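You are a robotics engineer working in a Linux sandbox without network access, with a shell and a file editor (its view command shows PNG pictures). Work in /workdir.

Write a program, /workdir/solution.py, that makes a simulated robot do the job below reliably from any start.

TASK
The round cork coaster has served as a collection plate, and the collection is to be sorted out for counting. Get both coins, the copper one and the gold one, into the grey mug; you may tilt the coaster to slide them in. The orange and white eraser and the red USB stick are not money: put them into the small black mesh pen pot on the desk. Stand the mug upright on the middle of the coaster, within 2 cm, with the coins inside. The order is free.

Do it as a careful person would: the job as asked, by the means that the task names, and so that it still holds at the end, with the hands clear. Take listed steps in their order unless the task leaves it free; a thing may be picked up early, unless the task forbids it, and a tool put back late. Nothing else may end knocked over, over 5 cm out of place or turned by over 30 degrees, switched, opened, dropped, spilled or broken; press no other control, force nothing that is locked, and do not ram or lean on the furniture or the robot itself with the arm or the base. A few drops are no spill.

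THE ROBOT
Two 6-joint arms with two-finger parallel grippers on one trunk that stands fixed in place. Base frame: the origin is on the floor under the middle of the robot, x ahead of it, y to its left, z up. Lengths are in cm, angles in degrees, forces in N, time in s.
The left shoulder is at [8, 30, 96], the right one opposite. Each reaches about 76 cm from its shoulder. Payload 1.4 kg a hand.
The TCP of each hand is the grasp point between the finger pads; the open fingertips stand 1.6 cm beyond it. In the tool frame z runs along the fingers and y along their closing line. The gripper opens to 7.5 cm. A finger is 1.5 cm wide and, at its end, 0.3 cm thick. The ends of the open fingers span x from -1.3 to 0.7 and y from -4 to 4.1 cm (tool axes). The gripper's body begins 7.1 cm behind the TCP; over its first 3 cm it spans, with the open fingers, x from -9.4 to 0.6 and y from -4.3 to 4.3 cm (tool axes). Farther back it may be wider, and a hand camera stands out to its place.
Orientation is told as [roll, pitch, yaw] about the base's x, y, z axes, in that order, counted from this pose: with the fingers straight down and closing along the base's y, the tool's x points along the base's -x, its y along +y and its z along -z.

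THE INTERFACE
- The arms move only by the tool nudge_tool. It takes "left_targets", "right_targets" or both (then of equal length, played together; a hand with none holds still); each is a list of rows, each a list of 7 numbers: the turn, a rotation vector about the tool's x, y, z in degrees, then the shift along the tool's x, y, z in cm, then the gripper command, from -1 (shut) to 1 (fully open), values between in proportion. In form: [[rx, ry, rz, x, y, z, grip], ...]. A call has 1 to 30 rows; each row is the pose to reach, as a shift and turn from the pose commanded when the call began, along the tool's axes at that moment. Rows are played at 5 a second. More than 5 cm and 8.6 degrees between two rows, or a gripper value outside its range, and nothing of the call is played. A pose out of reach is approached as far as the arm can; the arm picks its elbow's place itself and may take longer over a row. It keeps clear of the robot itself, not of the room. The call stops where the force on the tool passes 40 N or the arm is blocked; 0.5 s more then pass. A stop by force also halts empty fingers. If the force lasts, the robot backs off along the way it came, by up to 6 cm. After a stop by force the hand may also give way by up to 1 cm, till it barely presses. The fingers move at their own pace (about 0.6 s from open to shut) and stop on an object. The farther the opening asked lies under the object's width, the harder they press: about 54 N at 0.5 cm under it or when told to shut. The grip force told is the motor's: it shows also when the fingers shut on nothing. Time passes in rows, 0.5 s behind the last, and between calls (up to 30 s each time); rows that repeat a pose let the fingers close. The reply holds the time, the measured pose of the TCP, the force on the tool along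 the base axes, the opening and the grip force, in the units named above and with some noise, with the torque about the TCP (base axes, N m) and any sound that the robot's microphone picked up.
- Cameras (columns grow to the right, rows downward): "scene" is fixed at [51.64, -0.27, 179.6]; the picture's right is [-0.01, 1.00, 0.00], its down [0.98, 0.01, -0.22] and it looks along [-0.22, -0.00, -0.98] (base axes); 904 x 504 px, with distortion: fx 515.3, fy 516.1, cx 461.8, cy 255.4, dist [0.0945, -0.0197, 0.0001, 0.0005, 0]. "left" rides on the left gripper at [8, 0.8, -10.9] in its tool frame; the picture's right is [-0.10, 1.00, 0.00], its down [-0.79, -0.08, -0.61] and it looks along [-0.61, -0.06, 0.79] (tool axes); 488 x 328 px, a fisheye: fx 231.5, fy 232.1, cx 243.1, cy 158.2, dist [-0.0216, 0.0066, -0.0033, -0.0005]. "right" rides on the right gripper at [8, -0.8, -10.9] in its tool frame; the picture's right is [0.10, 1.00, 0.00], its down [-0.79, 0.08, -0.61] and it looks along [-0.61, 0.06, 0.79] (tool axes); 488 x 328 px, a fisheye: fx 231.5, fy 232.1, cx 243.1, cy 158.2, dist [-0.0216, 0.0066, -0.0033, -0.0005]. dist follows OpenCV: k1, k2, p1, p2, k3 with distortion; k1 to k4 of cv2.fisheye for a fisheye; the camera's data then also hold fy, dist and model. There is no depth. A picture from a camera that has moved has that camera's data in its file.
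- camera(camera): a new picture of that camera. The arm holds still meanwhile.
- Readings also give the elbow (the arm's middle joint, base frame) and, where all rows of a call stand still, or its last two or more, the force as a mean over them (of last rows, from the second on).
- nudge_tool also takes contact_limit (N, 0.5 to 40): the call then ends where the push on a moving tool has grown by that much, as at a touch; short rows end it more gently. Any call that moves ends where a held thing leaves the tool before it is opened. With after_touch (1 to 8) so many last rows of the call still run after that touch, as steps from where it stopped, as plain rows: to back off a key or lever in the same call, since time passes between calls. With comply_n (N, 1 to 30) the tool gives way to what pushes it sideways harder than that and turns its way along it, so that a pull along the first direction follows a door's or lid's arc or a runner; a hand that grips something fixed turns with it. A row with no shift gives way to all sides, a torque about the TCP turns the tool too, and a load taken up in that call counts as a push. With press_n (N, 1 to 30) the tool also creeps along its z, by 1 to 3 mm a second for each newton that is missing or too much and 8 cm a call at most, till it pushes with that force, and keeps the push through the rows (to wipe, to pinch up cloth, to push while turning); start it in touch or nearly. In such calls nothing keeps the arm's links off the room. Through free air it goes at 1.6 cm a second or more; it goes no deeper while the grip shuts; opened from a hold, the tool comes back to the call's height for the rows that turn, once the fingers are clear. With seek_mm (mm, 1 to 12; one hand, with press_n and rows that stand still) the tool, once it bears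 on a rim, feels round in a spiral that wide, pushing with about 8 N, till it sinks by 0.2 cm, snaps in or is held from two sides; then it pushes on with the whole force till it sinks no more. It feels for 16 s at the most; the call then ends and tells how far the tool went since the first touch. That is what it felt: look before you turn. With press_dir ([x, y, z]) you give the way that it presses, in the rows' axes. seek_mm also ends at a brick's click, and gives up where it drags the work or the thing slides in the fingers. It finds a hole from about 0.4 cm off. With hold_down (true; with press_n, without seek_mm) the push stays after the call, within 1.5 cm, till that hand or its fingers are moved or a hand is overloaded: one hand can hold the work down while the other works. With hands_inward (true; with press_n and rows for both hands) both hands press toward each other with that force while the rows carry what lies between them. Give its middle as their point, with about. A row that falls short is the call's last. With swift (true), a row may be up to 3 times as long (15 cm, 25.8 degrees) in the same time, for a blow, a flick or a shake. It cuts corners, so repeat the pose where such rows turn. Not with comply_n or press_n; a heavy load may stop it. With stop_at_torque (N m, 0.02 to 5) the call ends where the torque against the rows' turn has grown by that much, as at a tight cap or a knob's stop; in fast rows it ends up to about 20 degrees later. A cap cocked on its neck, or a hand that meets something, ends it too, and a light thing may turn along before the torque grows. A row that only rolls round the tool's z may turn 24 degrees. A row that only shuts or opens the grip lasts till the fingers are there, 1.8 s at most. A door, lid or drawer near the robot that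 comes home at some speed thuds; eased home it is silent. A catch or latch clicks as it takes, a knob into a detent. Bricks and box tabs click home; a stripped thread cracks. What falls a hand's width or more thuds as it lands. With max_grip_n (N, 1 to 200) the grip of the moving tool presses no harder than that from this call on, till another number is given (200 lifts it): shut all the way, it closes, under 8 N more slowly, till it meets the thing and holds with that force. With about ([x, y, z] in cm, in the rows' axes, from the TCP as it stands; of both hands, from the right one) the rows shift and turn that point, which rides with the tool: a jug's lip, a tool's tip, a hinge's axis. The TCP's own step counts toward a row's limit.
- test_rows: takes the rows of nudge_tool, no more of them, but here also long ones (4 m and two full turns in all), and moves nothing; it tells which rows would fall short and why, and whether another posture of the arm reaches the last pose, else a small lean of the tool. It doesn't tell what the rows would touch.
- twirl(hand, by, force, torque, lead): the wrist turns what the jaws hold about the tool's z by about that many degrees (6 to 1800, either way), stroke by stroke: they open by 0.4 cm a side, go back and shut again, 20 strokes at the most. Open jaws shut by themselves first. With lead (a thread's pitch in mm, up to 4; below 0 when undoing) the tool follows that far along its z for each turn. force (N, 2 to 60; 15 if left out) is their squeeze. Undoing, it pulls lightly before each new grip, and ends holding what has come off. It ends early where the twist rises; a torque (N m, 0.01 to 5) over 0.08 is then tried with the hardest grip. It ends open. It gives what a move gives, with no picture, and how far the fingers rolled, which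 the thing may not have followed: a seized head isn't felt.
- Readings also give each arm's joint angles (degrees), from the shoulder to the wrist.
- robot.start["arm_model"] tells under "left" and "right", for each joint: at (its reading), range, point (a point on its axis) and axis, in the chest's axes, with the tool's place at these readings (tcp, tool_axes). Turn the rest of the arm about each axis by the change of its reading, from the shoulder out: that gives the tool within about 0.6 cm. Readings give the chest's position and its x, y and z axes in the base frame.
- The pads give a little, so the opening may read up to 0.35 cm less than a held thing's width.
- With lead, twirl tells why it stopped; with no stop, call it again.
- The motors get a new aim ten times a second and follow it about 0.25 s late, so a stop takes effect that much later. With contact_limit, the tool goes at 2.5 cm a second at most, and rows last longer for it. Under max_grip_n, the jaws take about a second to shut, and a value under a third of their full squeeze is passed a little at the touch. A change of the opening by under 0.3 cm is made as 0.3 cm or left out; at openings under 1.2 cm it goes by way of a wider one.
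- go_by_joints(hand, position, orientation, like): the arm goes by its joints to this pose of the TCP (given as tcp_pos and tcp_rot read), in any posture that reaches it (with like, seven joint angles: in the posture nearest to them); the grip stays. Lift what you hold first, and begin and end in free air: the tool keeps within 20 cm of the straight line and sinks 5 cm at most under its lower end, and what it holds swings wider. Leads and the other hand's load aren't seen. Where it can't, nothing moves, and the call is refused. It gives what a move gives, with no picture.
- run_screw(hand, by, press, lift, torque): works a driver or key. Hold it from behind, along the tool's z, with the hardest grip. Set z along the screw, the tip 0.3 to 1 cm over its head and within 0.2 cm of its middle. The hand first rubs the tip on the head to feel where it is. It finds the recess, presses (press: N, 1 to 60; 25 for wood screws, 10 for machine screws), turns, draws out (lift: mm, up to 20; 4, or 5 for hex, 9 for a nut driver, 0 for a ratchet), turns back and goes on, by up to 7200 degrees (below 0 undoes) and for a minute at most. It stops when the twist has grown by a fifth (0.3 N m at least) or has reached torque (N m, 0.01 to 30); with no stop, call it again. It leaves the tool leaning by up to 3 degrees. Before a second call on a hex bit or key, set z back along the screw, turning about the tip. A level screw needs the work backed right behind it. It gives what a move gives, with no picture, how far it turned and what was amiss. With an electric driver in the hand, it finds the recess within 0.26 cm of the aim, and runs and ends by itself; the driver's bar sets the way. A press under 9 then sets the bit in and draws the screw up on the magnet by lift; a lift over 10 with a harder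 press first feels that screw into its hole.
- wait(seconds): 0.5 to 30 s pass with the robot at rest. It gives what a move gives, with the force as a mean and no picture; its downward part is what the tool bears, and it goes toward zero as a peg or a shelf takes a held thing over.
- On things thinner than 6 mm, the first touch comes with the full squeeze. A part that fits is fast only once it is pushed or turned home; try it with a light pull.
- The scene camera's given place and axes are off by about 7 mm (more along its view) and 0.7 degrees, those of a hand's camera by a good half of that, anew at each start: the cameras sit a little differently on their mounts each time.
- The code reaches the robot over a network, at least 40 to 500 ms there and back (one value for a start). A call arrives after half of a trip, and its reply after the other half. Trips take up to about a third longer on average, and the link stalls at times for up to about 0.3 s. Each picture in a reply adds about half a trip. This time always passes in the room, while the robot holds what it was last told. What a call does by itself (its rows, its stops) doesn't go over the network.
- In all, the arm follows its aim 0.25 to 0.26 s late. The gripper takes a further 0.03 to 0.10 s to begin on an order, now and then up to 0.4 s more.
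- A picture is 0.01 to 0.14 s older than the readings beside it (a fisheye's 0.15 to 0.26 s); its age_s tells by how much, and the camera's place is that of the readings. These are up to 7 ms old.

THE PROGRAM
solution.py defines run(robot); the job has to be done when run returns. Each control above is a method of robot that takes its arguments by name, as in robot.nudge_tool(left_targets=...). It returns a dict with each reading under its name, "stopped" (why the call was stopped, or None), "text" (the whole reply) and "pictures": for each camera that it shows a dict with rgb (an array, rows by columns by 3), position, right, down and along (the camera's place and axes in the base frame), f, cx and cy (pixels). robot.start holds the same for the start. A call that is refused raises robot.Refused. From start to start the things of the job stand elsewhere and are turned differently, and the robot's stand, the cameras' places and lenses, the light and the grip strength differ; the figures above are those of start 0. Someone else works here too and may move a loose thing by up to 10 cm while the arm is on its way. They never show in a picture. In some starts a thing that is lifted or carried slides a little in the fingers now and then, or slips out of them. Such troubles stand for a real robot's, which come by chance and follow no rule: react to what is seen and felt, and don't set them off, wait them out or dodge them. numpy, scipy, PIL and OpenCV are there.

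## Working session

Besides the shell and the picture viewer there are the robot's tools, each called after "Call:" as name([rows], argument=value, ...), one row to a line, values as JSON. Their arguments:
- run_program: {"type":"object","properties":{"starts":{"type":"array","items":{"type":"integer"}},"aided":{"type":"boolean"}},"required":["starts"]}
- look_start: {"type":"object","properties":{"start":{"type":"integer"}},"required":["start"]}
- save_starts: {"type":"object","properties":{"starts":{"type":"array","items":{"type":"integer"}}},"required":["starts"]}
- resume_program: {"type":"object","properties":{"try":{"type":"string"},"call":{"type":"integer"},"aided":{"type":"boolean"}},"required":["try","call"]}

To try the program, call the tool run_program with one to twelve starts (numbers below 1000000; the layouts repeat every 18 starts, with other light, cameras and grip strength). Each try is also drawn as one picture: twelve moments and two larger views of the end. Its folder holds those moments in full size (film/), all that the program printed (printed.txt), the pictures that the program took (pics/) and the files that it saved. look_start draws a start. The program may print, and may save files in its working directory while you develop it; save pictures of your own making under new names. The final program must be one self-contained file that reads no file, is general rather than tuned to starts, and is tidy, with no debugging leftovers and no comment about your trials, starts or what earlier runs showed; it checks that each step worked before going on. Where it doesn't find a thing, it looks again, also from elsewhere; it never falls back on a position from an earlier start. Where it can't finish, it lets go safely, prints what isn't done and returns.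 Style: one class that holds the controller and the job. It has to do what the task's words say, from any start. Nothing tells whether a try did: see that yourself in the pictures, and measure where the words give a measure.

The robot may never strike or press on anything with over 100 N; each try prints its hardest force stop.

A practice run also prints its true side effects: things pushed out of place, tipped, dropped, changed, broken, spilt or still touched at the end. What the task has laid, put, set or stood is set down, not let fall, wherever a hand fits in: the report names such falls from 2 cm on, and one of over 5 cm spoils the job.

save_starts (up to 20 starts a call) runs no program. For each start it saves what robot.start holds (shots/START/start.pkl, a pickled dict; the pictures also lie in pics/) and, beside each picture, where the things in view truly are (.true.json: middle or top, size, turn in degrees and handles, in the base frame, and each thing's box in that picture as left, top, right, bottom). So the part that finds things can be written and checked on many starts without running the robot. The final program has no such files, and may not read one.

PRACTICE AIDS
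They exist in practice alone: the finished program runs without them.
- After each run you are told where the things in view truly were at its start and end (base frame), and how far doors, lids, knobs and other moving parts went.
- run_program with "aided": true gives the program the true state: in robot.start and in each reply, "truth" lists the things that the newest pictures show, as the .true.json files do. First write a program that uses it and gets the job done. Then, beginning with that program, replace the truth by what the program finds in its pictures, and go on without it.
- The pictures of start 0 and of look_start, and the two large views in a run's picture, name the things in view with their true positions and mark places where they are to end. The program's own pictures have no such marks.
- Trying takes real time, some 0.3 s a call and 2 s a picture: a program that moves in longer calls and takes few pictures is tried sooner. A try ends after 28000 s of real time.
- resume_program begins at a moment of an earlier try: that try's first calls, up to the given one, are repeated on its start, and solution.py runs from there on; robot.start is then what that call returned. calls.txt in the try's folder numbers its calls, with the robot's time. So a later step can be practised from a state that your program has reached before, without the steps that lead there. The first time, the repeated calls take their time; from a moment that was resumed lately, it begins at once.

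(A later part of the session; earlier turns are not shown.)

```bash
cd /workdir && sed -n 248,323p runs/024_start85/log.txt | cut -c1-200; ./sheet 024_start85 221 236 222 237; ls runs/024_start85/pics | tail -30 | tr '\n' ' '
```

```text
[142   195]  stow eraser
[142   195]   survey pen pot
[142   195]    park left
[142   195]    park right
[143   195]   spot <scene> eraser None => True [52.2,1.3,75.6] 110.00 [(0.39, [52.2, 1.3])]
[143   195]   take_bar right eraser
[143   195]    home_in right f f look at the eraser above=0
[143   195]     workable {position=[46.8,1.8,90.0] hand=right cost=1.00 tool=y-6/l30/r-0} look at the eraser =>   
[143   195]     travel right [46.8,1.8,90.0] y-6/l30/r-0 within=0.90
[144   201]      . r 20r  -> [46.0,2.3,92.9] [3.5,-30.4,-7.8] w=7.49 F=[3.8,2.8,1.0]  
[145   202]      . r 2r  -> [46.3,2.9,91.2] [4.1,-30.9,-8.0] w=7.49 F=[4.2,4.2,1.6]  
[147   204]     spot <right> eraser => True [52.2,1.3,75.6] 103.00 sh[0.1,-1.2,-0.8] [(0.65, [52.9, 1.6])]
[148   204]     notice_moves {'pen pot', 'mug'} => ()  [(mug, 0.87), (pen pot, 0.53)]
[148   204]     workable {position=[46.8,1.8,90.0] hand=right cost=0.99 tool=y-6/l30/r-0} look at the eraser =>   
[148   204]    home_in right f f take the eraser above=3
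[148   204]     workable {position=[52.1,0.9,77.0] width=2.20 hand=right cost=1.33 tool=y96/l20/r-6} take the eraser =>   
[148   204]     travel right [52.1,0.9,80.0] y96/l20/r-6 within=0.40
[149   210]      . r 23r  -> [52.0,2.2,90.5] [-13.6,-24.7,98.4] w=5.0 F=[-4.9,-2.6,-1.4]  
[149   210]      lower right [52.1,0.9,80.0] y96/l20/r-6 within=2.00
[150   212]       . r 2r  -> [51.8,2.0,88.6] [-10.2,-23.5,97.7] w=5.0 F=[-2.4,-0.7,-0.4]  
[151   213]       . r 2r  -> [52.2,2.2,87.4] [-9.9,-23.7,97.6] w=5.0 F=[3.8,1.7,2.5]  
[152   214]       . r 2r  -> [51.9,2.0,85.3] [-6.6,-22.3,96.3] w=5.0 F=[-12.6,-8.2,-1.1]  
[153   215]       . r 2r  -> [52.0,2.1,82.7] [-6.0,-22.0,96.1] w=5.0 F=[7.1,3.8,-0.3]  
[154   216]      . r 1r  -> [51.7,2.0,79.9] [-6.3,-22.1,96.0] w=5.0 F=[1.1,0.6,-2.1]  
[155   218]      . r 1r  -> [52.1,2.2,81.2] [-8.2,-23.0,96.7] w=5.0 F=[-5.2,-3.5,-1.1]  
[157   219]     spot <right> eraser => True [52.2,1.3,75.6] 107.00 sh[0.4,-0.5,-0.8] [(0.55, [51.9, 0.6])]
[158   219]     notice_moves {'pen pot', 'mug'} => ()  [(mug, 0.87), (pen pot, 0.27)]
[158   219]     workable {position=[52.1,0.9,77.0] width=2.20 hand=right cost=1.00 tool=y100/l16/r-6} take the eraser =>   
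[158   219]    straddle right eraser {position=[52.1,0.9,77.0] width=2.20 hand=right cost=1.00 tool=y100/l16/r-6} f (1.00,1.10)
[159   221]     . r 2r  -> [52.5,1.7,80.8] [-9.7,-19.5,100.8] w=5.0 F=[-10.8,-8.0,0.2]  
[160   222]     . r 1r  -> [51.8,1.4,79.2] [-7.2,-18.3,100.2] w=5.0 F=[2.7,-0.2,0.3]  
[160   222]     touch_down right
[160   222]      press_down right 9 force=4
[161   225]       . r 9r {'press_n': 4} -> [51.9,1.5,77.5] [-7.2,-18.3,100.2] w=5.0 F=[0.3,-0.4,3.8]  
[161   225]      press_down right 4 force=5
[162   226]       . r 4r {'press_n': 5} -> [51.9,1.6,77.4] [-7.3,-18.3,100.2] w=5.0 F=[0.1,0.2,5.9]  
[164   228]     spot <right> eraser 4 => True [52.2,1.3,75.6] 104.00 sh[0.5,-0.7,-0.5] [(0.56, [52.1, 1.5])]
[164   228]     => None  [(high, -0.32, [-0.13, 0.21])]
[164   228]    press_down right rows=6
[165   230]     . r 6r {'press_n': 4} -> [51.4,1.4,77.3] [-5.9,-18.1,99.8] w=3.11 F=[0.9,0.5,7.2]  
[165   230]    grasp right eraser (0.80,3.00) 25 <(12, 3)>
[166   232]     . r 2r {'max_grip_n': 25} -> [51.1,1.3,77.2] [-5.4,-18.0,99.5] w=2.13 F=[-7.0,-4.7,5.2]  
[167   233]    . r 3r  -> [51.2,1.4,77.8] [-5.7,-18.0,99.7] w=2.13 F=[3.8,1.7,-1.8]  
[168   235]    . r 3r  -> [51.1,1.2,79.8] [-5.5,-17.8,99.9] w=2.13 F=[-5.1,-3.7,-0.5]  
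[168   235]   drop_into right pen pot 0.90
[168   235]    reach_into right pen pot 0.90
[168   235]     home_in right f f reach into the pen pot
[168   235]      workable {position=[61.1,-13.0,84.8] hand=right cost=0.86 tool=y78/l45/r-0} reach into the pen pot =>   
[168   235]      travel right [61.1,-13.0,90.0] y78/l45/r-0 within=0.90
[169   239]       . r 13r  -> [60.6,-12.9,91.0] [-2.3,-47.5,79.9] w=2.13 F=[7.2,0.4,1.9]  
[171   240]      spot <right> pen pot => True [61.6,-12.0,84.8]  sh[-0.3,0.5,-1.1] [(pen pot, 0.4), (share, 0.29, [0.1, 0.3, -0.6])]
[172   240]      notice_moves {'mug'} => ()  [(mug, 0.87)]
[172   240]      check_load <right>
[172   240]       => None  [(0.53, [51.7, 0.5]), (0.54, [51.7, 0.5]), (0.56, [51.7, 0.5])]
[172   240]      workable {position=[61.5,-12.5,85.3] hand=right cost=0.91 tool=y78/l50/r0} reach into the pen pot =>   
[173   243]     . r 2r  -> [61.7,-12.8,89.3] [-1.3,-52.6,79.0] w=2.13 F=[-6.6,-0.6,0.3]  
[174   244]     . r 1r  -> [61.9,-12.9,89.1] [-1.2,-53.0,78.9] w=2.13 F=[-4.6,1.3,-0.9]  
[174   244]     lower right [61.5,-12.5,85.3] y78/l50/r0 within=0.70
[175   245]      . r 2r  -> [61.9,-13.0,86.5] [0.0,-52.7,77.8] w=2.13 F=[15.0,1.4,-1.1]  
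[175   245]    release right 0.90
[176   246]     . r 2r  -> [61.7,-13.0,86.1] [1.0,-52.5,77.1] w=3.01 F=[-2.3,0.3,0.0]  
[177   248]    . r 4r  -> [61.6,-13.1,91.4] [-1.1,-53.0,78.6] w=3.01 F=[-9.4,-0.7,-2.0]  
[178   249]    . r 2r  -> [61.8,-13.0,89.1] [2.3,-52.3,76.1] w=3.01 F=[-18.6,-1.3,-2.4]  
[178   249]  put_back 
[178   249]  stow eraser
[178   249]   survey pen pot
[178   249]    park left
[178   249]    park right
[178   249]     travel right [39.6,-29.8,87.4] y0/l-1/r-3 within=1.00
[179   255]      . r 26r  -> [42.9,-28.5,89.6] [5.1,-3.7,7.7] w=3.01 F=[9.5,-0.5,0.6]  
[180   257]      . r 3r  -> [39.8,-30.3,91.2] [-0.2,-0.6,0.2] w=3.01 F=[5.0,1.3,-0.7]  
[181   258]      . r 2r  -> [40.0,-30.4,89.5] [-0.4,-1.4,-0.3] w=3.01 F=[-0.6,0.2,1.6]  
[182   259]      . r 1r  -> [39.9,-30.2,88.2] [-0.5,-0.4,-0.1] w=3.01 F=[-3.0,-0.2,1.1]  
[183   259]    spot <scene> pen pot => True [62.6,-12.0,84.8]  [(pen pot, 0.61)]
[183   259]   spot <scene> eraser => True [62.9,-12.6,75.6] 190.00 [(0.59, [62.9, -12.6])]
[183   259]  put_back 
312_left.json 312_left.png 314_scene.json 314_scene.png 315_scene.json 315_scene.png 317_scene.json 317_scene.png 319_right.json 319_right.png 321_scene.json 321_scene.png 323_right.json 323_right.png 326_scene.json 326_scene.png 328_right.json 328_right.png 330_scene.json 330_scene.png 332_right.json 332_right.png 337_scene.json 337_scene.png 339_left.json 339_left.png 341_scene.json 341_scene.png 343_left.json 343_left.png 
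```

View /workdir/dev/v.png

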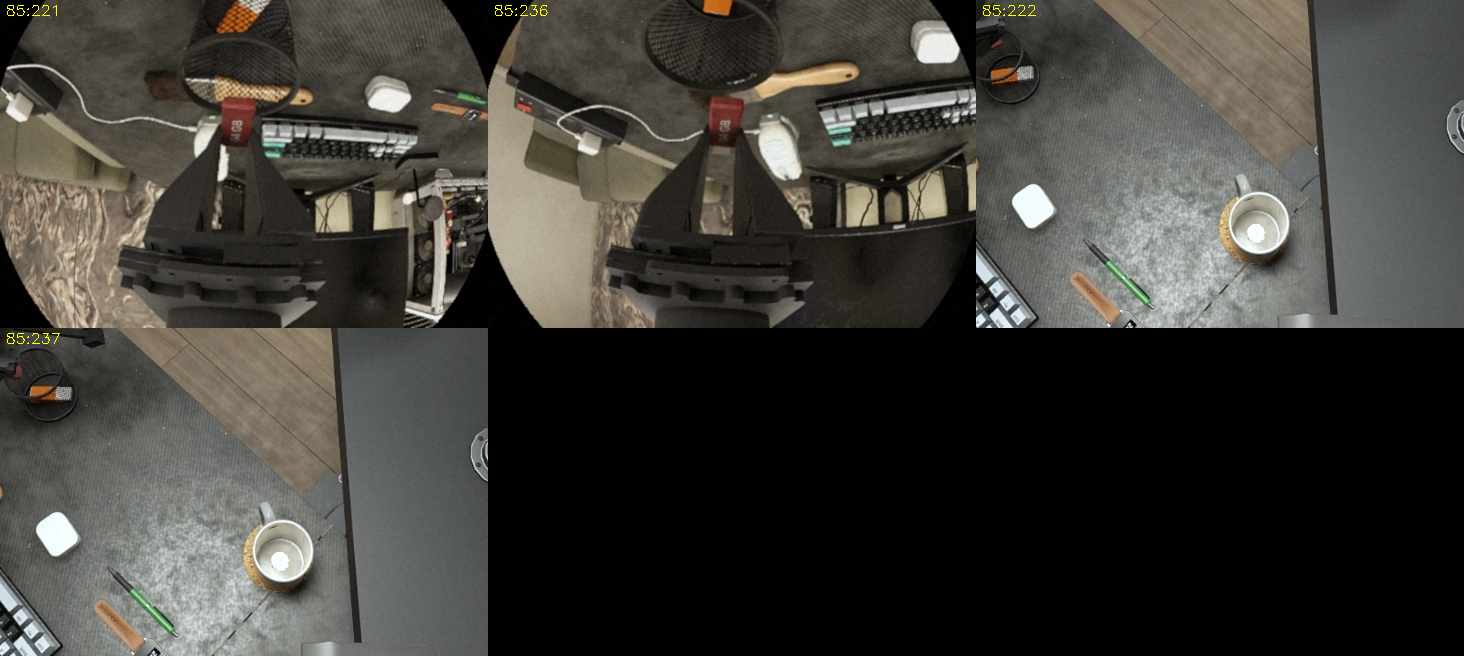

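```bash
cd /workdir && ./lg 024_start81 0 345 | cut -c1-190 | grep -v "park \|put_back\|touch_down\|press_down\|notice_moves" | head -190
```

```text
1 <scene> mug: [35.2,-26.8,84.5] 270.00 [(mug,0.9)]
1 <scene> coaster: NO  [(coaster,0.43)]
1 <scene> pen pot: [30.4,-50.4,84.8]  [(pen pot,0.64)]
3 <scene> coaster: NO  [(coaster,0.4)]
5 <right> coaster: [24.5,-5.7,75.6]  sh[0.0,0.0,-0.5] [(coaster,0.96),(share,1.0,[-1.1,0.9,-0.5])]
13 <right> coaster: [24.5,-5.7,75.6]  sh[0.6,0.1,-0.4] [(coaster,0.96),(share,1.0,[-0.5,0.2,0.1])]
14 levelled [0.6,0.1,-0.4] [-1.6,1.0,-0.0] [('[-0.2,0.3,0.0]','0.49'),('[-0.2,0.3,-0.0]','0.44'),('[-0.2,0.3,0.1]','0.55')]
14 move_coin
17 <scene> coaster: NO  [(coaster,0.11)]
17 <scene> coaster None: NO  [(coaster,0.45)]
19 <scene> coaster: NO  [(coaster,0.14)]
19 <scene> coaster None: NO  [(coaster,0.4)]
21 <right> coaster: [24.5,-5.7,75.6]  sh[0.2,0.1,-0.5] [(coaster,0.96),(share,1.0,[-0.2,0.4,-0.1])]
26 <right> coaster: [24.5,-5.7,75.6]  sh[0.7,0.1,-0.4] [(coaster,0.96),(share,1.0,[0.1,0.1,0.1])]
27 spot_coins <right> [24.5,-5.7,75.6] 4.50 => ([26.5,-6.0,75.7],[22.6,-6.5,75.7])  [(peak,0.5,[26.5,-6.0]),(peak,0.4,[22.6,-6.5])]
27 pinch right [26.5,-6.0,75.7]
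36 <right> coaster 6: [24.5,-5.7,75.6]  sh[0.6,0.1,-0.2] [(coaster,0.95),(share,0.86,[-0.3,0.4,0.2])]
36 spot_coins <right> [26.5,-6.0,75.7] 1.90 => ([26.7,-5.9,75.7])  [(peak,0.62,[26.7,-5.9])]
36 straddle right coin {[26.7,-5.9,77.2] right cost=0.00 y49/l-0/r0} f slack=(0.30,0.45)
41 spot_coins <right> [26.7,-5.9,75.7] 1.90 => ([26.6,-5.8,75.7])  [(peak,0.44,[26.6,-5.8])]
41 => None  [(high,-0.09,[0.3,0.13])]
41 grasp right coin (1.80,2.70) 200 <(72,3)> pressing=True
45 drop_into right mug 0.70
48 <right> mug: [35.2,-26.8,84.5] 270.00 sh[-0.6,-0.1,-0.5] [(mug,0.88),(share,0.54,[1.2,1.6,-0.3])]
56 move_coin
59 <scene> coaster: NO  [(coaster,0.11)]
59 <scene> coaster None: NO  [(coaster,0.41)]
62 <scene> coaster: NO  [(coaster,0.14)]
62 <scene> coaster None: NO  [(coaster,0.41)]
64 <right> coaster: [24.5,-5.7,75.6]  sh[0.9,-0.0,-0.6] [(coaster,0.96),(share,0.96,[-0.3,-0.2,-0.2])]
69 <right> coaster: [24.5,-5.7,75.6]  sh[1.3,-0.3,-0.4] [(coaster,0.96),(share,1.0,[-0.2,-0.3,0.3])]
70 spot_coins <right> [24.5,-5.7,75.6] 4.50 => ([22.8,-6.5,75.7])  [(peak,0.43,[22.8,-6.5])]
70 pinch right [22.8,-6.5,75.7]
79 <right> coaster 6: [24.5,-5.7,75.6]  sh[1.1,-0.7,-0.3] [(coaster,0.95),(share,0.67,[-1.0,-0.1,0.1])]
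79 spot_coins <right> [22.8,-6.5,75.7] 1.90 => ([22.6,-6.2,75.7])  [(peak,0.62,[22.6,-6.2])]
79 straddle right coin {[22.6,-6.2,77.2] right cost=1.87 y70/l-0/r0} f slack=(0.30,0.45)
84 spot_coins <right> [22.6,-6.2,75.7] 1.90 => ([22.6,-6.0,75.7])  [(peak,0.52,[22.6,-6.0])]
84 => None  [(high,-0.05,[0.03,0.25])]
84 grasp right coin (1.80,2.70) 200 <(72,3)> pressing=True
88 drop_into right mug 0.70
91 <right> mug: [35.2,-26.8,84.5] 270.00 sh[-0.6,-0.3,-0.6] [(mug,0.97),(share,0.63,[0.7,1.2,-0.4])]
99 move_coin
102 <scene> coaster: NO  [(coaster,0.11)]
102 <scene> coaster None: NO  [(coaster,0.42)]
104 <scene> coaster: NO  [(coaster,0.14)]
104 <scene> coaster None: NO  [(coaster,0.4)]
106 <right> coaster: [24.5,-5.7,75.6]  sh[0.6,0.2,-0.6] [(coaster,0.96),(share,0.89,[-0.0,-0.2,-0.0])]
108 coin_on_desk (<scene>) 20
108 stray_coins <scene> => ([57.5,-31.6,75.1],[47.7,-19.0,75.1])  [(peak,0.72,[57.5,-31.6]),(peak,0.66,[47.7,-19.0])]
111 spot_coins <right> [47.7,-19.0,75.1] 3.50 => ([47.6,-17.6,75.1],[48.8,-19.1,75.1],[45.1,-18.7,75.1])  [(peak,0.4,[47.6,-17.6]),(peak,0.37,[48.8,-19.1]),(peak,0.31,[45.1,-
111 pinch right [47.6,-17.6,75.1]
120 spot_coins <right> [47.6,-17.6,75.1] 1.90 => ([47.9,-18.8,75.1])  [(peak,0.45,[47.9,-18.8])]
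130 spot_coins <right> [47.9,-18.8,75.1] 1.90 => ([47.5,-19.0,75.1])  [(peak,0.45,[47.5,-19.0])]
130 straddle right coin {[47.5,-19.0,76.6] right cost=4.07 y-23/l-0/r0} f slack=(0.30,0.45)
135 spot_coins <right> [47.5,-19.0,75.1] 1.90 => ([47.2,-17.1,75.1],[47.7,-20.8,75.1])  [(peak,0.5,[47.2,-17.1]),(peak,0.29,[47.7,-20.8])]
139 => None  [(high,0.23,[1.39,1.4])]
142 spot_coins <right> [47.2,-17.1,75.1] 1.90 => ([47.3,-16.9,75.1])  [(peak,0.36,[47.3,-16.9])]
148 => None  [(high,0.23,[0.43,0.05])]
151 spot_coins <right> [47.3,-16.9,75.1] 1.90 => ([47.2,-16.9,75.1])  [(peak,0.39,[47.2,-16.9])]
151 => None  [(high,-0.07,[-0.06,-0.07])]
151 grasp right coin (1.80,2.70) 200 <(72,3)> pressing=True
154 !!! RuntimeError('the fingers missed the coin: they shut to 0.0 cm')
154 move_coin
159 <scene> coaster: NO  [(coaster,0.11)]
159 <scene> coaster None: NO  [(coaster,0.45)]
161 <scene> coaster: NO  [(coaster,0.14)]
161 <scene> coaster None: NO  [(coaster,0.41)]
163 <right> coaster: [24.5,-5.7,75.6]  sh[0.6,0.1,-0.7] [(coaster,0.97),(share,1.0,[0.1,-0.2,0.4])]
165 coin_on_desk (<scene>) 20
165 stray_coins <scene> => ([57.5,-31.6,75.1],[47.9,-27.4,75.1],[48.3,-17.9,75.1])  [(peak,0.73,[57.5,-31.6]),(peak,0.71,[47.9,-27.4]),(peak,0.61,[48.3,-17.9
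168 spot_coins <right> [47.9,-27.4,75.1] 3.50 => ()
173 spot_coins <right> [48.3,-17.9,75.1] 3.50 => ([48.3,-18.0,75.1],[48.6,-20.5,75.1])  [(peak,0.47,[48.3,-18.0]),(peak,0.29,[48.6,-20.5])]
173 pinch right [48.3,-18.0,75.1]
183 spot_coins <right> [48.3,-18.0,75.1] 1.90 => ([47.8,-17.9,75.1])  [(peak,0.4,[47.8,-17.9])]
183 straddle right coin {[47.8,-17.9,76.6] right cost=0.01 y-66/l-0/r0} f slack=(0.30,0.45)
188 spot_coins <right> [47.8,-17.9,75.1] 1.90 => ([47.7,-17.3,75.1])  [(peak,0.39,[47.7,-17.3])]
196 => None  [(high,0.33,[0.64,-0.12])]
199 spot_coins <right> [47.7,-17.3,75.1] 1.90 => ([47.7,-15.6,75.1])  [(peak,0.43,[47.7,-15.6])]
204 => None  [(high,0.04,[1.45,0.69])]
207 spot_coins <right> [47.7,-15.6,75.1] 1.90 => ([47.5,-15.7,75.1])  [(peak,0.34,[47.5,-15.7])]
214 => None  [(high,0.2,[-0.04,-0.93])]
217 spot_coins <right> [47.5,-15.7,75.1] 1.90 => ([48.0,-17.3,75.1])  [(peak,0.37,[48.0,-17.3])]
219 !!! RuntimeError("the fingertips don't come to stand beside the coin")
219 => None  [(high,-0.18,[-1.61,-0.3])]
219 move_coin
222 <scene> coaster: NO  [(coaster,0.1)]
222 <scene> coaster None: NO  [(coaster,0.45)]
224 <scene> coaster: NO  [(coaster,0.15)]
224 <scene> coaster None: NO  [(coaster,0.4)]
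226 <right> coaster: [24.5,-5.7,75.6]  sh[0.6,0.0,-0.7] [(coaster,0.96),(share,1.0,[0.1,-0.2,0.4])]
228 coin_on_desk (<scene>) 20
228 stray_coins <scene> => ([57.5,-31.6,75.1])  [(peak,0.73,[57.5,-31.6])]
228 place_mug
229 <scene> coaster: NO  [(coaster,0.11)]
229 <scene> coaster None: NO  [(coaster,0.45)]
231 <scene> coaster: NO  [(coaster,0.14)]
231 <scene> coaster None: NO  [(coaster,0.4)]
233 <right> coaster: [24.5,-5.7,75.6]  sh[0.5,0.0,-0.6] [(coaster,0.96),(share,1.0,[-0.0,-0.1,0.0])]
238 <right> mug: [35.2,-26.8,84.5] 270.00 sh[-0.2,-0.7,-0.7] [(mug,0.9),(share,0.8,[1.4,0.6,-0.1])]
243 grasp right mug (0.10,1.50) 200 <(72,3)>
244 take_up right
248 carry right [24.5,-1.3,85.4] y-9/l15/r-0
255 held_rim <right> => [35.0,-26.4,84.5]  [(mug,1.03),(share,0.58,[0.4,-0.3,-0.2])]
258 held_rim <right> => [35.0,-26.4,84.5]  [(mug,1.05),(share,0.54,[0.4,-0.4,-0.1])]
261 held_rim <right> => [35.0,-26.5,84.5]  [(mug,1.06),(share,0.56,[0.5,-0.4,-0.1])]
265 held_rim <right> => [35.0,-26.5,84.5]  [(mug,1.04),(share,0.59,[0.5,-0.3,-0.1])]
265 <right> coaster: [24.5,-5.7,75.6]  sh[0.9,-0.4,-0.7] [(coaster,0.82),(share,0.49,[-0.3,-0.2,0.0])]
267 set_down right 3.00
271 place_mug
275 <scene> mug: [24.7,-6.3,85.1] 270.00 [(mug,0.8)]
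275 <scene> coaster: NO  [(coaster,0.14)]
275 <scene> coaster None: NO  [(coaster,0.47)]
278 <scene> coaster: NO  [(coaster,0.14)]
278 <scene> coaster None: NO  [(coaster,0.4)]
280 <right> coaster: [24.5,-5.7,75.6]  sh[0.7,-0.4,-0.7] [(coaster,0.62),(share,0.37,[-0.0,0.0,0.0])]
288 <left> mug: [24.7,-6.3,85.1] 270.00 sh[-0.1,-0.1,-0.4] [(mug,0.95),(share,0.89,[-0.7,1.2,-0.4])]
289 levelled [-0.1,-0.1,-0.4] [-0.7,1.2,0.0] [('[-0.6,-0.0,-0.5]','0.68'),('[-0.6,-0.1,-0.5]','0.51')]
292 <left> mug: [24.7,-6.3,85.1] 270.00 sh[-0.4,-0.2,-0.4] [(mug,0.97),(share,0.88,[-0.1,0.2,0.0])]
297 grasp left mug (0.10,1.50) 200 <(72,3)>
298 take_up left
303 carry left [24.1,-1.4,86.1] y-3/l15/r0
306 held_rim <left> => [24.7,-6.2,85.1]  [(mug,0.89),(share,0.57,[-0.2,-0.4,0.0])]
307 set_down left 3.00
312 place_mug
315 <scene> mug: [24.5,-5.5,85.1] 60.00 [(mug,0.9)]
315 <scene> coaster: NO  [(coaster,0.14)]
315 <scene> coaster None: NO  [(coaster,0.44)]
317 <scene> coaster: NO  [(coaster,0.14)]
317 <scene> coaster None: NO  [(coaster,0.4)]
319 <right> coaster: [24.5,-5.7,75.6]  sh[1.2,-1.0,-0.7] [(coaster,0.61),(share,0.36,[-0.0,0.0,0.0])]
324 <left> mug: [24.5,-5.5,85.1] 60.00 sh[0.0,-0.2,-0.5] [(mug,0.89),(share,0.84,[0.1,-0.1,-0.1])]
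333 grasp left mug (0.10,1.50) 200 <(72,3)>
334 take_up left
343 carry left [22.8,-9.2,86.3] y-4/l15/r3
344 !!! RuntimeError("the hand doesn't keep to its way with the mug")
344 set_down left 3
```

View /workdir/runs/024_start81/film.png

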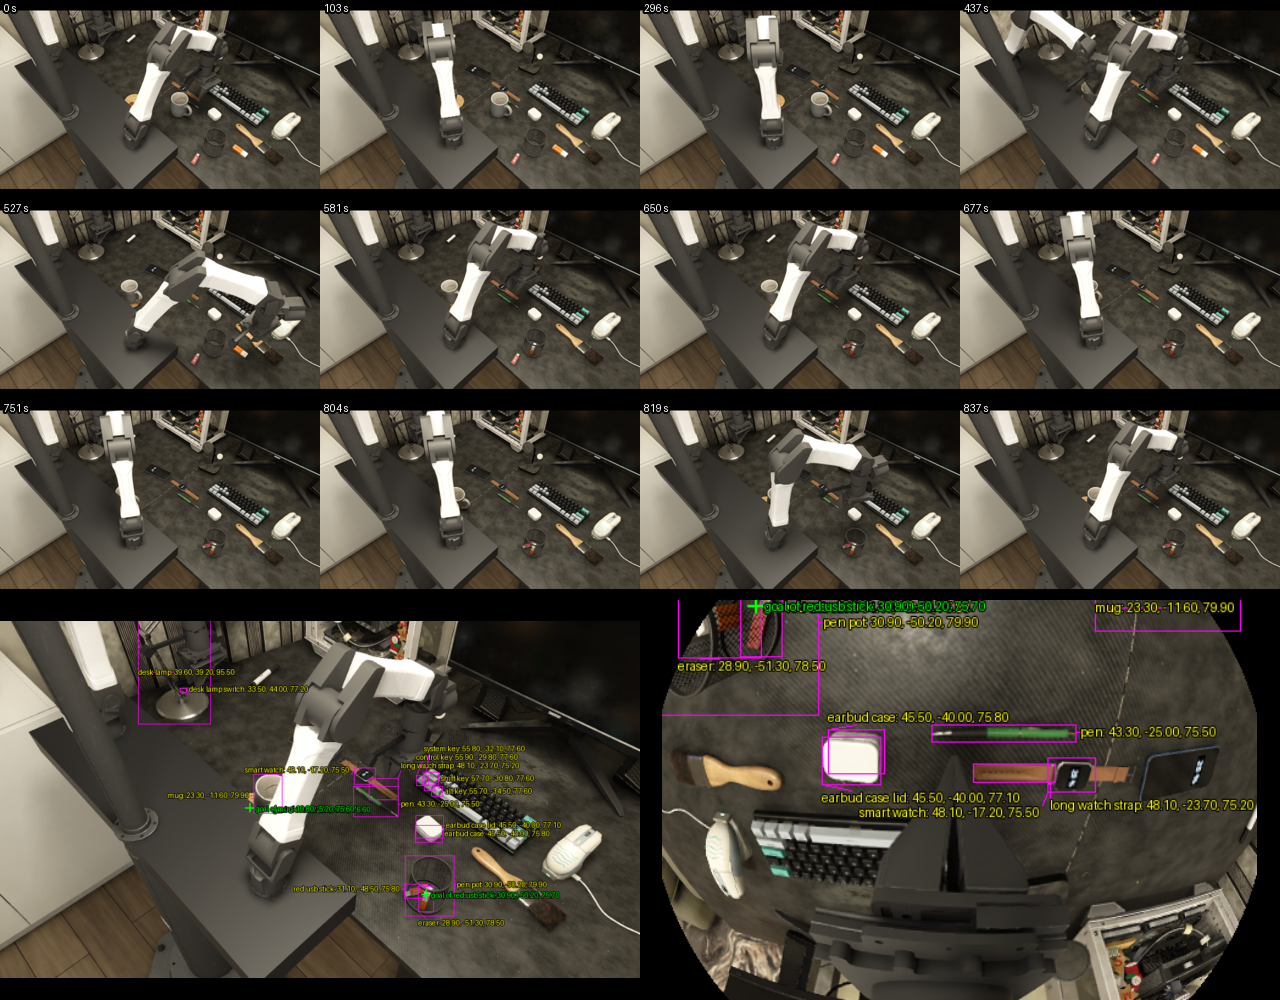

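```bash
cd /workdir && ./lg 024_start81 324 350 -m | cut -c1-170 | grep -v "park \|put_back\|touch_down\|press_down\|notice_moves"; ./lg 024_start81 350 645 | cut -c1-170 | grep -v "park \|put_back\|touch_down\|press_down\|notice_moves\|coaster: NO\|coaster None: NO" | head -90; ./sheet 024_start81 111 173 275 280 315 324
```

```text
324 <left> mug: [24.5,-5.5,85.1] 60.00 sh[0.0,-0.2,-0.5] [(mug,0.89),(share,0.84,[0.1,-0.1,-0.1])]
325 workable {[24.0,-9.1,84.2] swing=0.00 left cost=0.80 y-2/l15/r0} carry the mug to the coaster =>
326 . l 1r  -> [24.0,-9.3,88.7] [0.4,-16.7,-2.4] w=3.6 F=[0.1,0.9,0.2]
327 . l 1r  -> [23.9,-8.8,87.8] [1.1,-16.3,-2.6] w=3.6 F=[1.3,-1.5,1.2]
327 lower left [24.0,-9.1,84.2] y-2/l15/r0
328 . l 2r  -> [24.0,-9.0,86.5] [0.8,-16.4,-2.4] w=3.6 F=[-1.9,3.7,1.5]
329 . l 2r  -> [24.2,-10.0,85.5] [-2.1,-16.9,-2.0] w=3.6 F=[1.3,-2.4,4.0]
330 . l 2r  -> [24.2,-10.0,85.4] [-2.0,-16.8,-1.9] w=3.6 F=[0.6,-4.7,5.7]
331 . l 2r  -> [24.1,-9.8,85.3] [-1.4,-16.7,-2.0] w=3.6 F=[-0.6,0.5,5.2]
332 . l 1r  -> [24.1,-9.7,85.3] [-1.2,-16.6,-1.6] w=3.6 F=[0.9,-2.4,7.8]
333 . l 1r  -> [23.8,-9.6,85.2] [-0.8,-16.5,-2.1] w=3.64 F=[-1.0,-0.5,8.1]
333 grasp left mug (0.10,1.50) 200 <(72,3)>
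334 . l 2r {'max_grip_n': 200} -> [23.6,-7.7,85.5] [3.9,-16.3,-3.8] w=0.59 F=[0.6,-0.8,13.6]
334 take_up left
335 . l 1r  -> [23.6,-7.4,85.6] [4.7,-16.2,-4.0] w=0.56 F=[-2.6,2.9,8.0]
336 . l 1r  -> [23.6,-7.4,85.6] [5.2,-15.9,-4.1] w=0.56 F=[-1.0,0.6,5.8]
337 . l 1r  -> [23.6,-7.4,85.7] [5.4,-15.8,-4.1] w=0.53 F=[-2.2,3.5,2.8]
338 . l 1r  -> [23.6,-7.4,85.7] [5.3,-15.7,-4.1] w=0.53 F=[0.2,1.5,1.5]
339 . l 1r  -> [23.5,-7.4,85.8] [5.1,-15.8,-4.3] w=0.53 F=[1.6,-3.6,-1.2]
340 . l 1r  -> [23.4,-7.4,85.8] [5.2,-15.7,-4.2] w=0.53 F=[-0.6,1.9,-3.0]
341 . l 1r  -> [23.5,-7.4,86.0] [4.8,-15.3,-4.0] w=0.53 F=[0.7,-2.8,-4.2]
342 . l 1r  -> [23.5,-7.7,86.9] [4.1,-15.7,-3.8] w=0.53 F=[1.5,-3.7,-4.9]
343 . l 1r  -> [23.6,-7.8,87.3] [3.7,-16.0,-3.7] w=0.53 F=[-0.3,-0.2,-5.4]
343 carry left [22.8,-9.2,86.3] y-4/l15/r3
344 . l 2r  -> [23.0,-9.1,88.2] [2.3,-17.1,-3.2] w=0.53 F=[-1.2,7.7,-4.1]
344 !!! RuntimeError("the hand doesn't keep to its way with the mug")
344 set_down left 3
345 . l 9r {'press_n': 4} -> [23.1,-9.3,85.9] [2.3,-17.1,-3.1] w=0.53 F=[1.3,-5.3,1.6]
346 . l 4r {'press_n': 5} -> [23.1,-9.3,85.9] [2.2,-17.1,-3.1] w=0.53 F=[1.2,-4.2,3.5]
346 release left 3
347 . l 2r  -> [23.1,-9.2,85.9] [2.2,-17.1,-3.0] w=3.64 F=[0.6,-0.6,0.7]
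348 . l 4r  -> [23.2,-9.0,88.5] [3.5,-17.4,-3.7] w=3.64 F=[-0.7,5.2,-2.4]
349 . l 2r  -> [23.1,-9.2,90.0] [2.3,-17.3,-3.3] w=3.64 F=[0.9,-4.0,-0.1]
349 place_mug
349 survey mug coaster
349 travel left [30.6,29.9,88.0] y0/l-1/r-1 within=1.00
350 . l 20r  -> [30.4,30.0,91.1] [-0.8,-0.1,0.3] w=3.64 F=[4.4,-0.7,1.9]
366 <right> coaster: [24.5,-5.7,75.6]  sh[3.0,0.7,-0.6] [(coaster,0.77),(share,0.36,[0.2,0.2,0.1])]
372 <right> mug: [24.5,-5.5,85.1] 60.00 sh[0.8,-1.4,-1.0] [(mug,0.91),(share,0.82,[-1.7,0.2,-0.4])]
376 <right> mug: [24.5,-5.5,85.1] 60.00 sh[0.4,-1.0,-1.2] [(mug,0.97),(share,0.97,[-0.1,0.4,-0.2])]
381 grasp right mug (0.10,1.50) 200 <(72,3)>
382 take_up right
386 carry right [27.3,-7.6,85.5] y68/l23/r-0
389 held_rim <right> => [24.6,-6.2,85.1]  [(mug,0.85),(share,0.58,[-0.6,0.3,0.0])]
390 set_down right 3.00
394 place_mug
397 <scene> mug: [24.0,-4.8,85.1] 50.00 [(mug,0.95)]
401 <right> coaster: [24.5,-5.7,75.6]  sh[1.9,-1.7,-1.1] [(coaster,0.72),(share,0.42,[0.1,0.2,0.1])]
403 stow eraser
404 <scene> eraser None: [37.6,-59.0,75.6] 272.00 [(0.43,[37.6,-59.0])]
408 <right> eraser: [38.7,-63.1,75.6] 280.00 sh[1.9,-1.7,-1.1] [(0.54,[38.7,-63.1])]
412 <right> eraser: [38.7,-63.1,75.6] 280.00 sh[2.8,-1.1,-1.1] [(0.59,[37.8,-63.8])]
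423 <right> eraser: [38.7,-63.1,75.6] 279.00 sh[2.2,-3.3,-1.1] [(0.6,[39.2,-60.8])]
428 <right> eraser: [38.7,-63.1,75.6] 279.00 sh[1.8,-3.5,-1.1] [(0.48,[39.0,-63.0])]
429 straddle right eraser {[38.6,-63.0,76.6] width=2.20 right cost=0.26 y-81/l4/r-0} f (1.00,1.10)
435 <right> eraser 4: [38.7,-63.1,75.6] 279.00 sh[1.4,-3.4,-0.2] [(0.41,[39.1,-63.1])]
435 => None  [(high,-0.95,[-0.06,0.09])]
436 grasp right eraser (0.80,3.00) 25 <(12,3)>
439 drop_into right pen pot 0.90
442 <right> pen pot: [31.3,-55.3,84.8]  sh[1.4,-3.4,-0.5] [(pen pot,0.53),(share,0.34,[1.1,-0.8,-0.3])]
443 => None  [(0.65,[38.2,-63.0]),(0.66,[38.2,-63.0]),(1.77,[43.6,-56.9])]
446 <right> pen pot: [31.3,-55.3,84.8]  sh[1.6,-3.7,-0.8] [(pen pot,0.44),(share,0.27,[-0.3,-0.2,-0.4])]
447 => None  [(0.68,[38.2,-63.0]),(0.75,[38.2,-63.0]),(1.92,[32.1,-64.0])]
453 stow eraser
457 <scene> eraser None: NO  [(1.5,[47.9,-12.3])]
457 <scene> eraser: NO  [(1.83,[29.6,-50.9])]
457 in_pot <scene> eraser
457 => True  [(area,np.float64(5.5))]
457 stow USB stick
458 <scene> USB stick None: [21.8,-48.3,75.4] 11.00 [(0.37,[21.8,-48.3])]
462 <right> USB stick: [22.6,-54.3,75.4] 20.00 sh[1.6,-3.7,-0.8] [(0.38,[22.6,-54.3])]
466 <right> USB stick: [22.6,-54.3,75.4] 19.00 sh[2.6,-3.3,-0.8] [(0.39,[21.7,-54.7])]
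477 <right> USB stick: [22.6,-54.3,75.4] 19.00 sh[2.0,-4.9,-0.8] [(0.64,[23.3,-52.7])]
478 straddle right USB stick {[22.7,-54.3,76.6] width=1.80 right cost=0.26 y-161/l4/r0} f (1.00,1.10)
484 <right> USB stick 4: [22.6,-54.3,75.4] 20.00 sh[1.9,-5.0,-0.2] [(0.67,[22.7,-54.1])]
484 => None  [(high,-0.68,[-0.14,-0.1])]
485 grasp right USB stick (0.40,2.60) 25 <(12,3)>
488 drop_into right pen pot 0.90
492 <right> pen pot: NO  [(pen pot,0.45)]
493 !!! RuntimeError("the right hand doesn't see the pen pot")
496 <right> pen pot: NO  [(pen pot,0.43)]
497 !!! RuntimeError("the right hand doesn't see the pen pot")
500 <right> pen pot: [32.5,-57.2,84.8]  sh[1.9,-5.0,-0.2] [(pen pot,0.52),(share,0.36,[0.9,-0.3,-0.0])]
504 <right> pen pot: [31.5,-56.6,84.8]  sh[1.9,-5.0,-0.3] [(pen pot,0.4),(share,0.38,[1.7,-0.5,-0.2])]
511 . r 2r  -> [29.6,-51.1,84.3] [1.0,-18.2,-46.6] w=2.62 F=[-0.7,0.7,1.8]  HEARD thud
512 stow USB stick
515 <scene> USB stick None: [30.5,-48.1,75.4] 160.00 [(0.8,[30.5,-48.1])]
515 place_mug
530 <right> coaster: [23.5,-10.7,75.6]  sh[1.9,-5.0,-0.4] [(coaster,0.84),(share,0.48,[-0.4,-0.1,-0.1])]
532 pull_coaster [0.6,2.9,-0.0]
532 !!! RuntimeError('neither arm can pull the coaster')
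532 place_mug
533 <scene> mug: [24.4,-4.4,84.5] 50.00 [(mug,0.86)]
538 <right> coaster: [28.9,-6.2,75.6]  sh[1.9,-5.0,-0.4] [(coaster,0.54),(share,0.22,[-0.0,0.1,-0.0])]
541 pull_coaster [-2.2,0.3,-0.0]
541 drag {[28.9,-10.3,77.1] right cost=2.53 y30/l-0/r24} [-2.2,0.3,-0.0]
547 !!! RuntimeError('something is in the way under the right hand')
547 place_mug
555 <right> coaster: [28.9,-6.2,75.6]  sh[1.9,-5.2,-0.5] [(coaster,0.55),(share,0.22,[-0.0,0.1,-0.0])]
558 pull_coaster [-2.2,0.3,-0.0]
558 drag {[28.8,-10.5,77.0] right cost=2.74 y50/l15/r24} [-2.2,0.3,-0.0]
579 <scene> mug: [20.8,-5.4,84.5] 60.00 [(mug,0.82)]
584 <right> coaster: [23.5,-7.8,75.6]  sh[1.9,-5.2,-0.5] [(coaster,0.48),(share,0.21,[-0.0,-0.0,-0.0])]
591 <left> mug: [20.8,-5.4,84.5] 60.00 sh[0.9,0.1,-0.5] [(mug,0.87),(share,0.74,[0.2,-0.3,0.1])]
596 grasp left mug (0.10,1.50) 200 <(72,3)>
597 take_up left
602 carry left [26.8,-9.5,85.5] y-112/l22/r0
606 held_rim <left> => [21.0,-5.4,84.5]  [(mug,0.9),(share,0.49,[0.4,0.0,-0.0])]
606 set_down left 3.00
611 place_mug
615 <scene> mug: NO  [(mug,0.41)]
615 <scene> mug None: NO  [(mug,0.6)]
618 <scene> mug: NO  [(mug,0.4)]
618 <scene> mug None: NO  [(mug,0.53)]
620 <right> mug: NO  [(mug,0.59)]
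620 <right> mug None: NO  [(mug,0.58)]
620 <right> coaster: [28.1,-14.1,75.6]  sh[1.9,-5.2,-0.5] [(coaster,0.54),(share,0.31,[0.1,-0.0,-0.0])]
623 <scene> mug: NO  [(mug,0.33),(mug,0.36)]
623 <scene> mug None: NO  [(mug,0.63)]
625 <right> mug: NO  [(mug,0.22),(mug,0.24)]
625 <right> mug None: NO  [(mug,0.28)]
627 <scene> mug: NO  [(mug,0.26),(mug,0.26)]
627 <scene> mug None: NO  [(mug,0.63)]
629 <right> mug: NO  [(mug,0.52),(mug,0.51)]
629 <right> mug None: NO  [(mug,0.51)]
631 <scene> mug: NO  [(mug,0.32),(mug,0.36)]
631 <scene> mug None: NO  [(mug,0.62)]
```

View /workdir/dev/v.png

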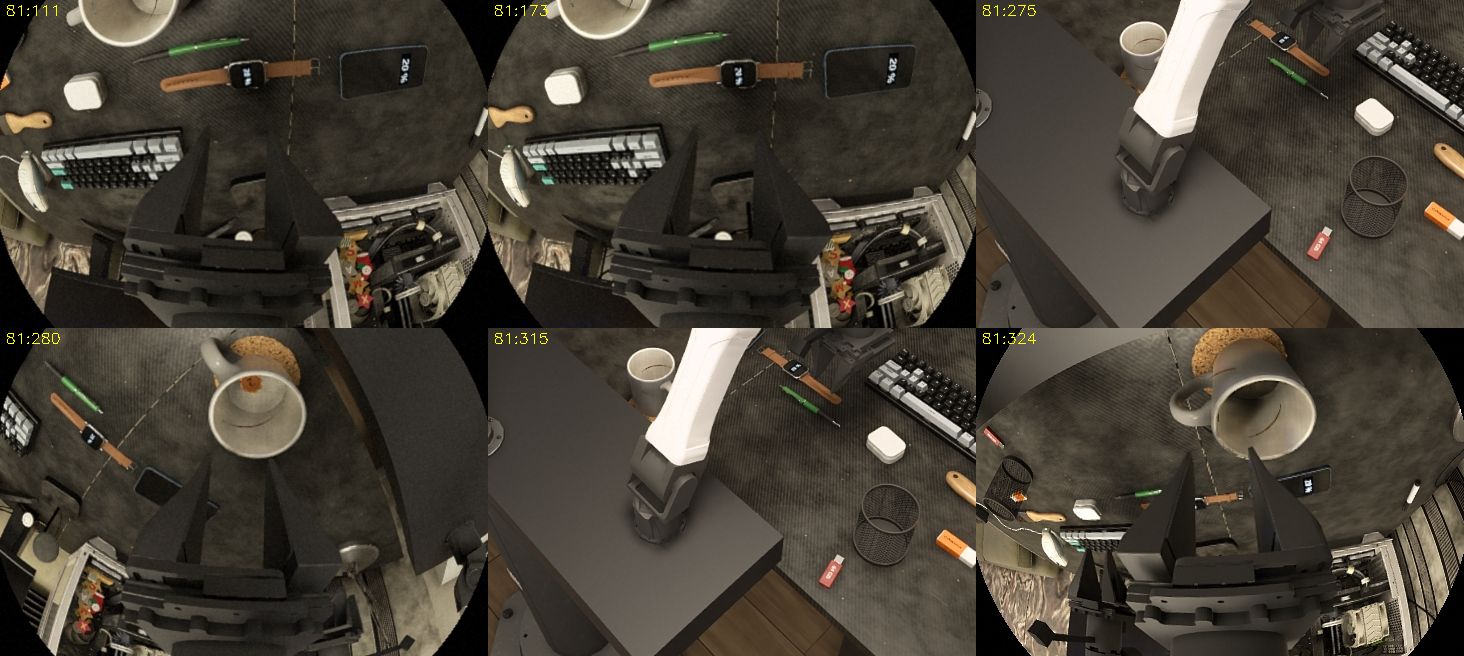

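```bash
cd /workdir && cat > dev/j1.py <<'E'
import pickle,sys,numpy as np
np.set_printoptions(precision=1,suppress=True,linewidth=200)
st,rec=pickle.load(open(f'runs/{sys.argv[1]}/rec.pkl','rb'))
h=sys.argv[2]
print(np.array(st['arm_model'][h]['range']).tolist())
for n in range(int(sys.argv[3]),int(sys.argv[4])+1):
    k,kw,r=rec[n-1]
    if k=='nudge_tool':
        print(n,np.array(kw[h+'_targets'][-1]),np.array(r[h+'_tcp_pos']),np.array(r[h+'_tcp_rot']),np.array(r[h+'_joint angles']),np.array(r[h+'_wrist_force']))
print(rec[int(sys.argv[4])-1][2]['text'][:1500])
E
python3 dev/j1.py 024_start85 right 217 245; cat dev/moves.py | head -40
```

```text
[[-148.0, 173.0], [-88.0, 118.0], [0.0, 0.0], [2.0, 175.0], [-88.0, 88.0], [2.0, 178.0], [-118.0, 118.0]]
217 [ 1.8 -1.6 -1.  -1.7 -0.7 -2.3 -1. ] [ 51.3 -16.9  80.1] [ -0.7 -27.   66.2] [ 12.7  43.    0.   87.5  32.   69.1 -50. ] [-2.3 -0.1 -3.1]
218 [ 16.2  -8.1  29.1 -12.8  -8.8  -5.6  -1. ] [ 62.9 -12.4  92.5] [  0.1 -37.   32.9] [ 15.3  56.8   0.   38.   49.6  79.4 -14.2] [-14.5  -3.7  -3.3]
219 [-0.3  1.6  0.6  0.7  0.4  1.9 -1. ] [ 63.  -11.7  90.2] [  1.  -35.2  32. ] [ 15.9  61.1   0.   34.2  50.8  79.9 -13.3] [-13.2  -4.3  -3.1]
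223 [-0.5 -3.4  0.3 -0.3 -0.2  1.7 -1. ] [ 63.9 -11.2  87.3] [  2.  -36.4  31.5] [ 15.9  62.5   0.   38.6  44.   78.9 -12.8] [15.8  4.1 -0.1]
224 [ 0.3 -2.5 -0.2 -1.2 -0.2 -1.3 -1. ] [ 64.4 -11.2  90. ] [  1.1 -40.   31.7] [ 15.7  58.7   0.   41.2  41.4  78.6 -12.5] [-2.   0.8 -1.7]
225 [-0.5  1.1  0.1  0.7  0.1  0.6 -1. ] [ 64.2 -11.3  89.2] [  1.5 -39.3  31.5] [ 15.6  58.9   0.   42.4  40.8  78.5 -12.5] [-4.3 -0.4 -0.5]
226 [-0.2  0.4 -0.1  0.9  0.1  1.2 -1. ] [ 64.4 -11.1  88.8] [  1.4 -39.8  31.7] [ 15.6  59.2   0.   43.1  39.3  78.5 -12.5] [4.3 0.3 1.1]
227 [-0.2  0.9  0.1  1.3  0.1  1.3 -1. ] [ 64.5 -10.8  87.5] [  1.9 -40.3  31.9] [ 15.7  59.5   0.   45.6  36.1  77.7 -12.6] [-11.7  -2.8   0.3]
228 [ 0.4  1.4  0.3  1.4 -0.1  1.  -1. ] [ 65.3 -10.5  87.3] [  1.1 -42.7  32.5] [ 15.8  59.2   0.   47.7  31.9  77.7 -12.5] [-4.6 -1.   1.7]
229 [ 0.   3.8  0.8  2.   0.1  0.4 -1. ] [ 65.1 -10.7  87.3] [  1.1 -41.9  32.2] [ 15.7  59.2   0.   47.6  32.8  78.1 -12.4] [7.8 2.2 6.1]
230 [-0.2  3.   0.5  1.9  0.1  0.8 -1. ] [ 64.8 -10.9  87.1] [  0.9 -41.5  32.1] [ 15.7  58.4   0.   49.1  32.3  78.4 -12.4] [-1.  -0.1  7. ]
231 [-0.4  2.6  0.4  1.6  0.1  0.9 -1. ] [ 64.9 -10.9  87. ] [  0.8 -41.5  32.1] [ 15.7  58.6   0.   49.   32.1  78.5 -12.4] [5.1 1.  9.1]
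232 [17.2  2.7 24.6 -1.7 -0.4 -3.8 -1. ] [ 62.7 -12.3  87.4] [  1.8 -31.1   1.3] [18.2 64.3  0.  32.9 52.3 96.9 14.5] [8.2 2.7 6.5]
233 [-1.5 -6.6  0.5 -3.2  0.4 -2.5 -1. ] [ 62.4 -12.7  87.3] [  0.8 -30.8   1.7] [18.1 63.3  0.  35.1 51.7 97.5 14.2] [13.   5.   2.9]
234 [-2.3 -6.9  0.9 -3.5  0.7 -2.5 -1. ] [ 63.9 -12.2  90.6] [  2.8 -36.7   0.7] [18.2 60.1  0.  36.  47.8 97.6 14. ] [12.   2.8  0.5]
238 [-1.2  4.7  0.4  2.4 -0.9  0.8 -1. ] [ 62.6 -13.1  88.7] [  4.1 -32.7   0.4] [17.  58.7  0.  41.5 47.2 94.9 13.9] [14.8  5.   1.3]
239 [-0.1  0.8 -0.1  0.3 -0.2  0.  -1. ] [ 62.6 -13.2  89.2] [  4.4 -32.7   0.6] [16.8 58.4  0.  40.9 48.  94.4 13.6] [-10.5  -3.8  -2.3]
240 [ 0.3  0.8  0.1  0.5 -0.1  0.5 -1. ] [ 62.6 -13.2  89.3] [  4.5 -32.6   0.5] [16.8 58.5  0.  40.5 48.3 94.3 13.7] [-6.9 -1.2 -0.7]
241 [ 0.4  0.7  0.   0.5 -0.1  0.6 -1. ] [ 62.5 -13.2  88.7] [  4.1 -32.1   0.6] [16.8 59.1  0.  40.6 48.2 94.6 13.8] [2.4 0.6 1.4]
242 [ 0.   0.2  0.1  0.8 -0.1  1.3 -1. ] [ 63.  -13.1  87.5] [  4.5 -33.3   0.3] [16.8 59.1  0.  44.  43.6 94.6 13.8] [7.7 3.2 3.9]
243 [ 0.3  1.4 -0.1  1.5 -0.2  1.2 -1. ] [ 63.6 -12.8  87.2] [  5.4 -34.9  -0.1] [16.9 58.8  0.  45.7 40.6 94.4 13.9] [8.8 2.7 5.6]
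244 [ 1.   3.  -0.3  1.8 -0.5  0.7 -1. ] [ 63.7 -12.7  87. ] [  5.8 -35.5  -0.7] [16.9 58.1  0.  47.7 38.5 94.5 14.2] [7.9 3.2 7.1]
245 [ 1.   3.7 -0.7  2.  -0.5  0.8 -1. ] [ 59.8 -14.1  82. ] [  1.6 -24.6   1.4] [16.8 60.9  0.  50.  44.8 94.9 14.1] [1.3 1.5 2.4]
clock: 342.2
left_tcp_pos: [39.53, 30.09, 88.62]
left_tcp_rot: [0.3, 0.8, -0.6]
left_wrist_force: [-0.4, -0.8, 0.4]
left_ft_torque: [-0.02, 0.03, 0.01]
left_opening: 3.57
left_gripper_force: 0.1
left_joint angles: [0.1, 27.1, 0.0, 92.6, 61.1, 90.3, -0.5]
left_elbow: [20.01, 30.0, 119.52]
right_tcp_pos: [59.76, -14.1, 81.97]
right_tcp_rot: [1.6, -24.6, 1.4]
right_wrist_force: [1.3, 1.5, 2.4]
right_ft_torque: [0.05, 0.15, -0.04]
right_opening: 1.71
right_gripper_force: 24.8
right_joint angles: [16.8, 60.9, 0.0, 50.0, 44.8, 94.9, 14.1]
right_elbow: [30.01, -22.69, 108.8]
right joints allow a turn about the tool's z of: [100.0, -130.0]
chest position: [0.01, 0.01, 96.0]
chest axes: [[1.0, 0.0, 0.0], [0.0, 1.0, 0.0], [0.0, 0.0, 1.0]]
import glob,re,numpy as np
for f in sorted(glob.glob('/workdir/runs/*/log.txt')):
    if f<'/workdir/runs/013': continue
    P={}; taken=set(); out=[]
    for l in open(f):
        m=re.search(r'grasp \w+ (mug|eraser|USB stick)',l)
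        if m: taken.add(m[1]); taken|={'coaster'} if m[1]=='mug' else set()
        m=re.match(r'\[ *(\d+).*spot <\w+> (mug|coaster|pen pot|eraser|USB stick).*=> True \[(.*?)\]',l)
        if m and m[2] not in taken:
            p=np.array(eval(m[3]))[:2]
            if m[2] in P and np.linalg.norm(p-P[m[2]])>4: out.append(f"{m[2]}@{m[1]} {P[m[2]].round()}+{(p-P[m[2]]).round()}")
            P[m[2]]=p
    if out: print(f.split('/')[-2],*out)
```

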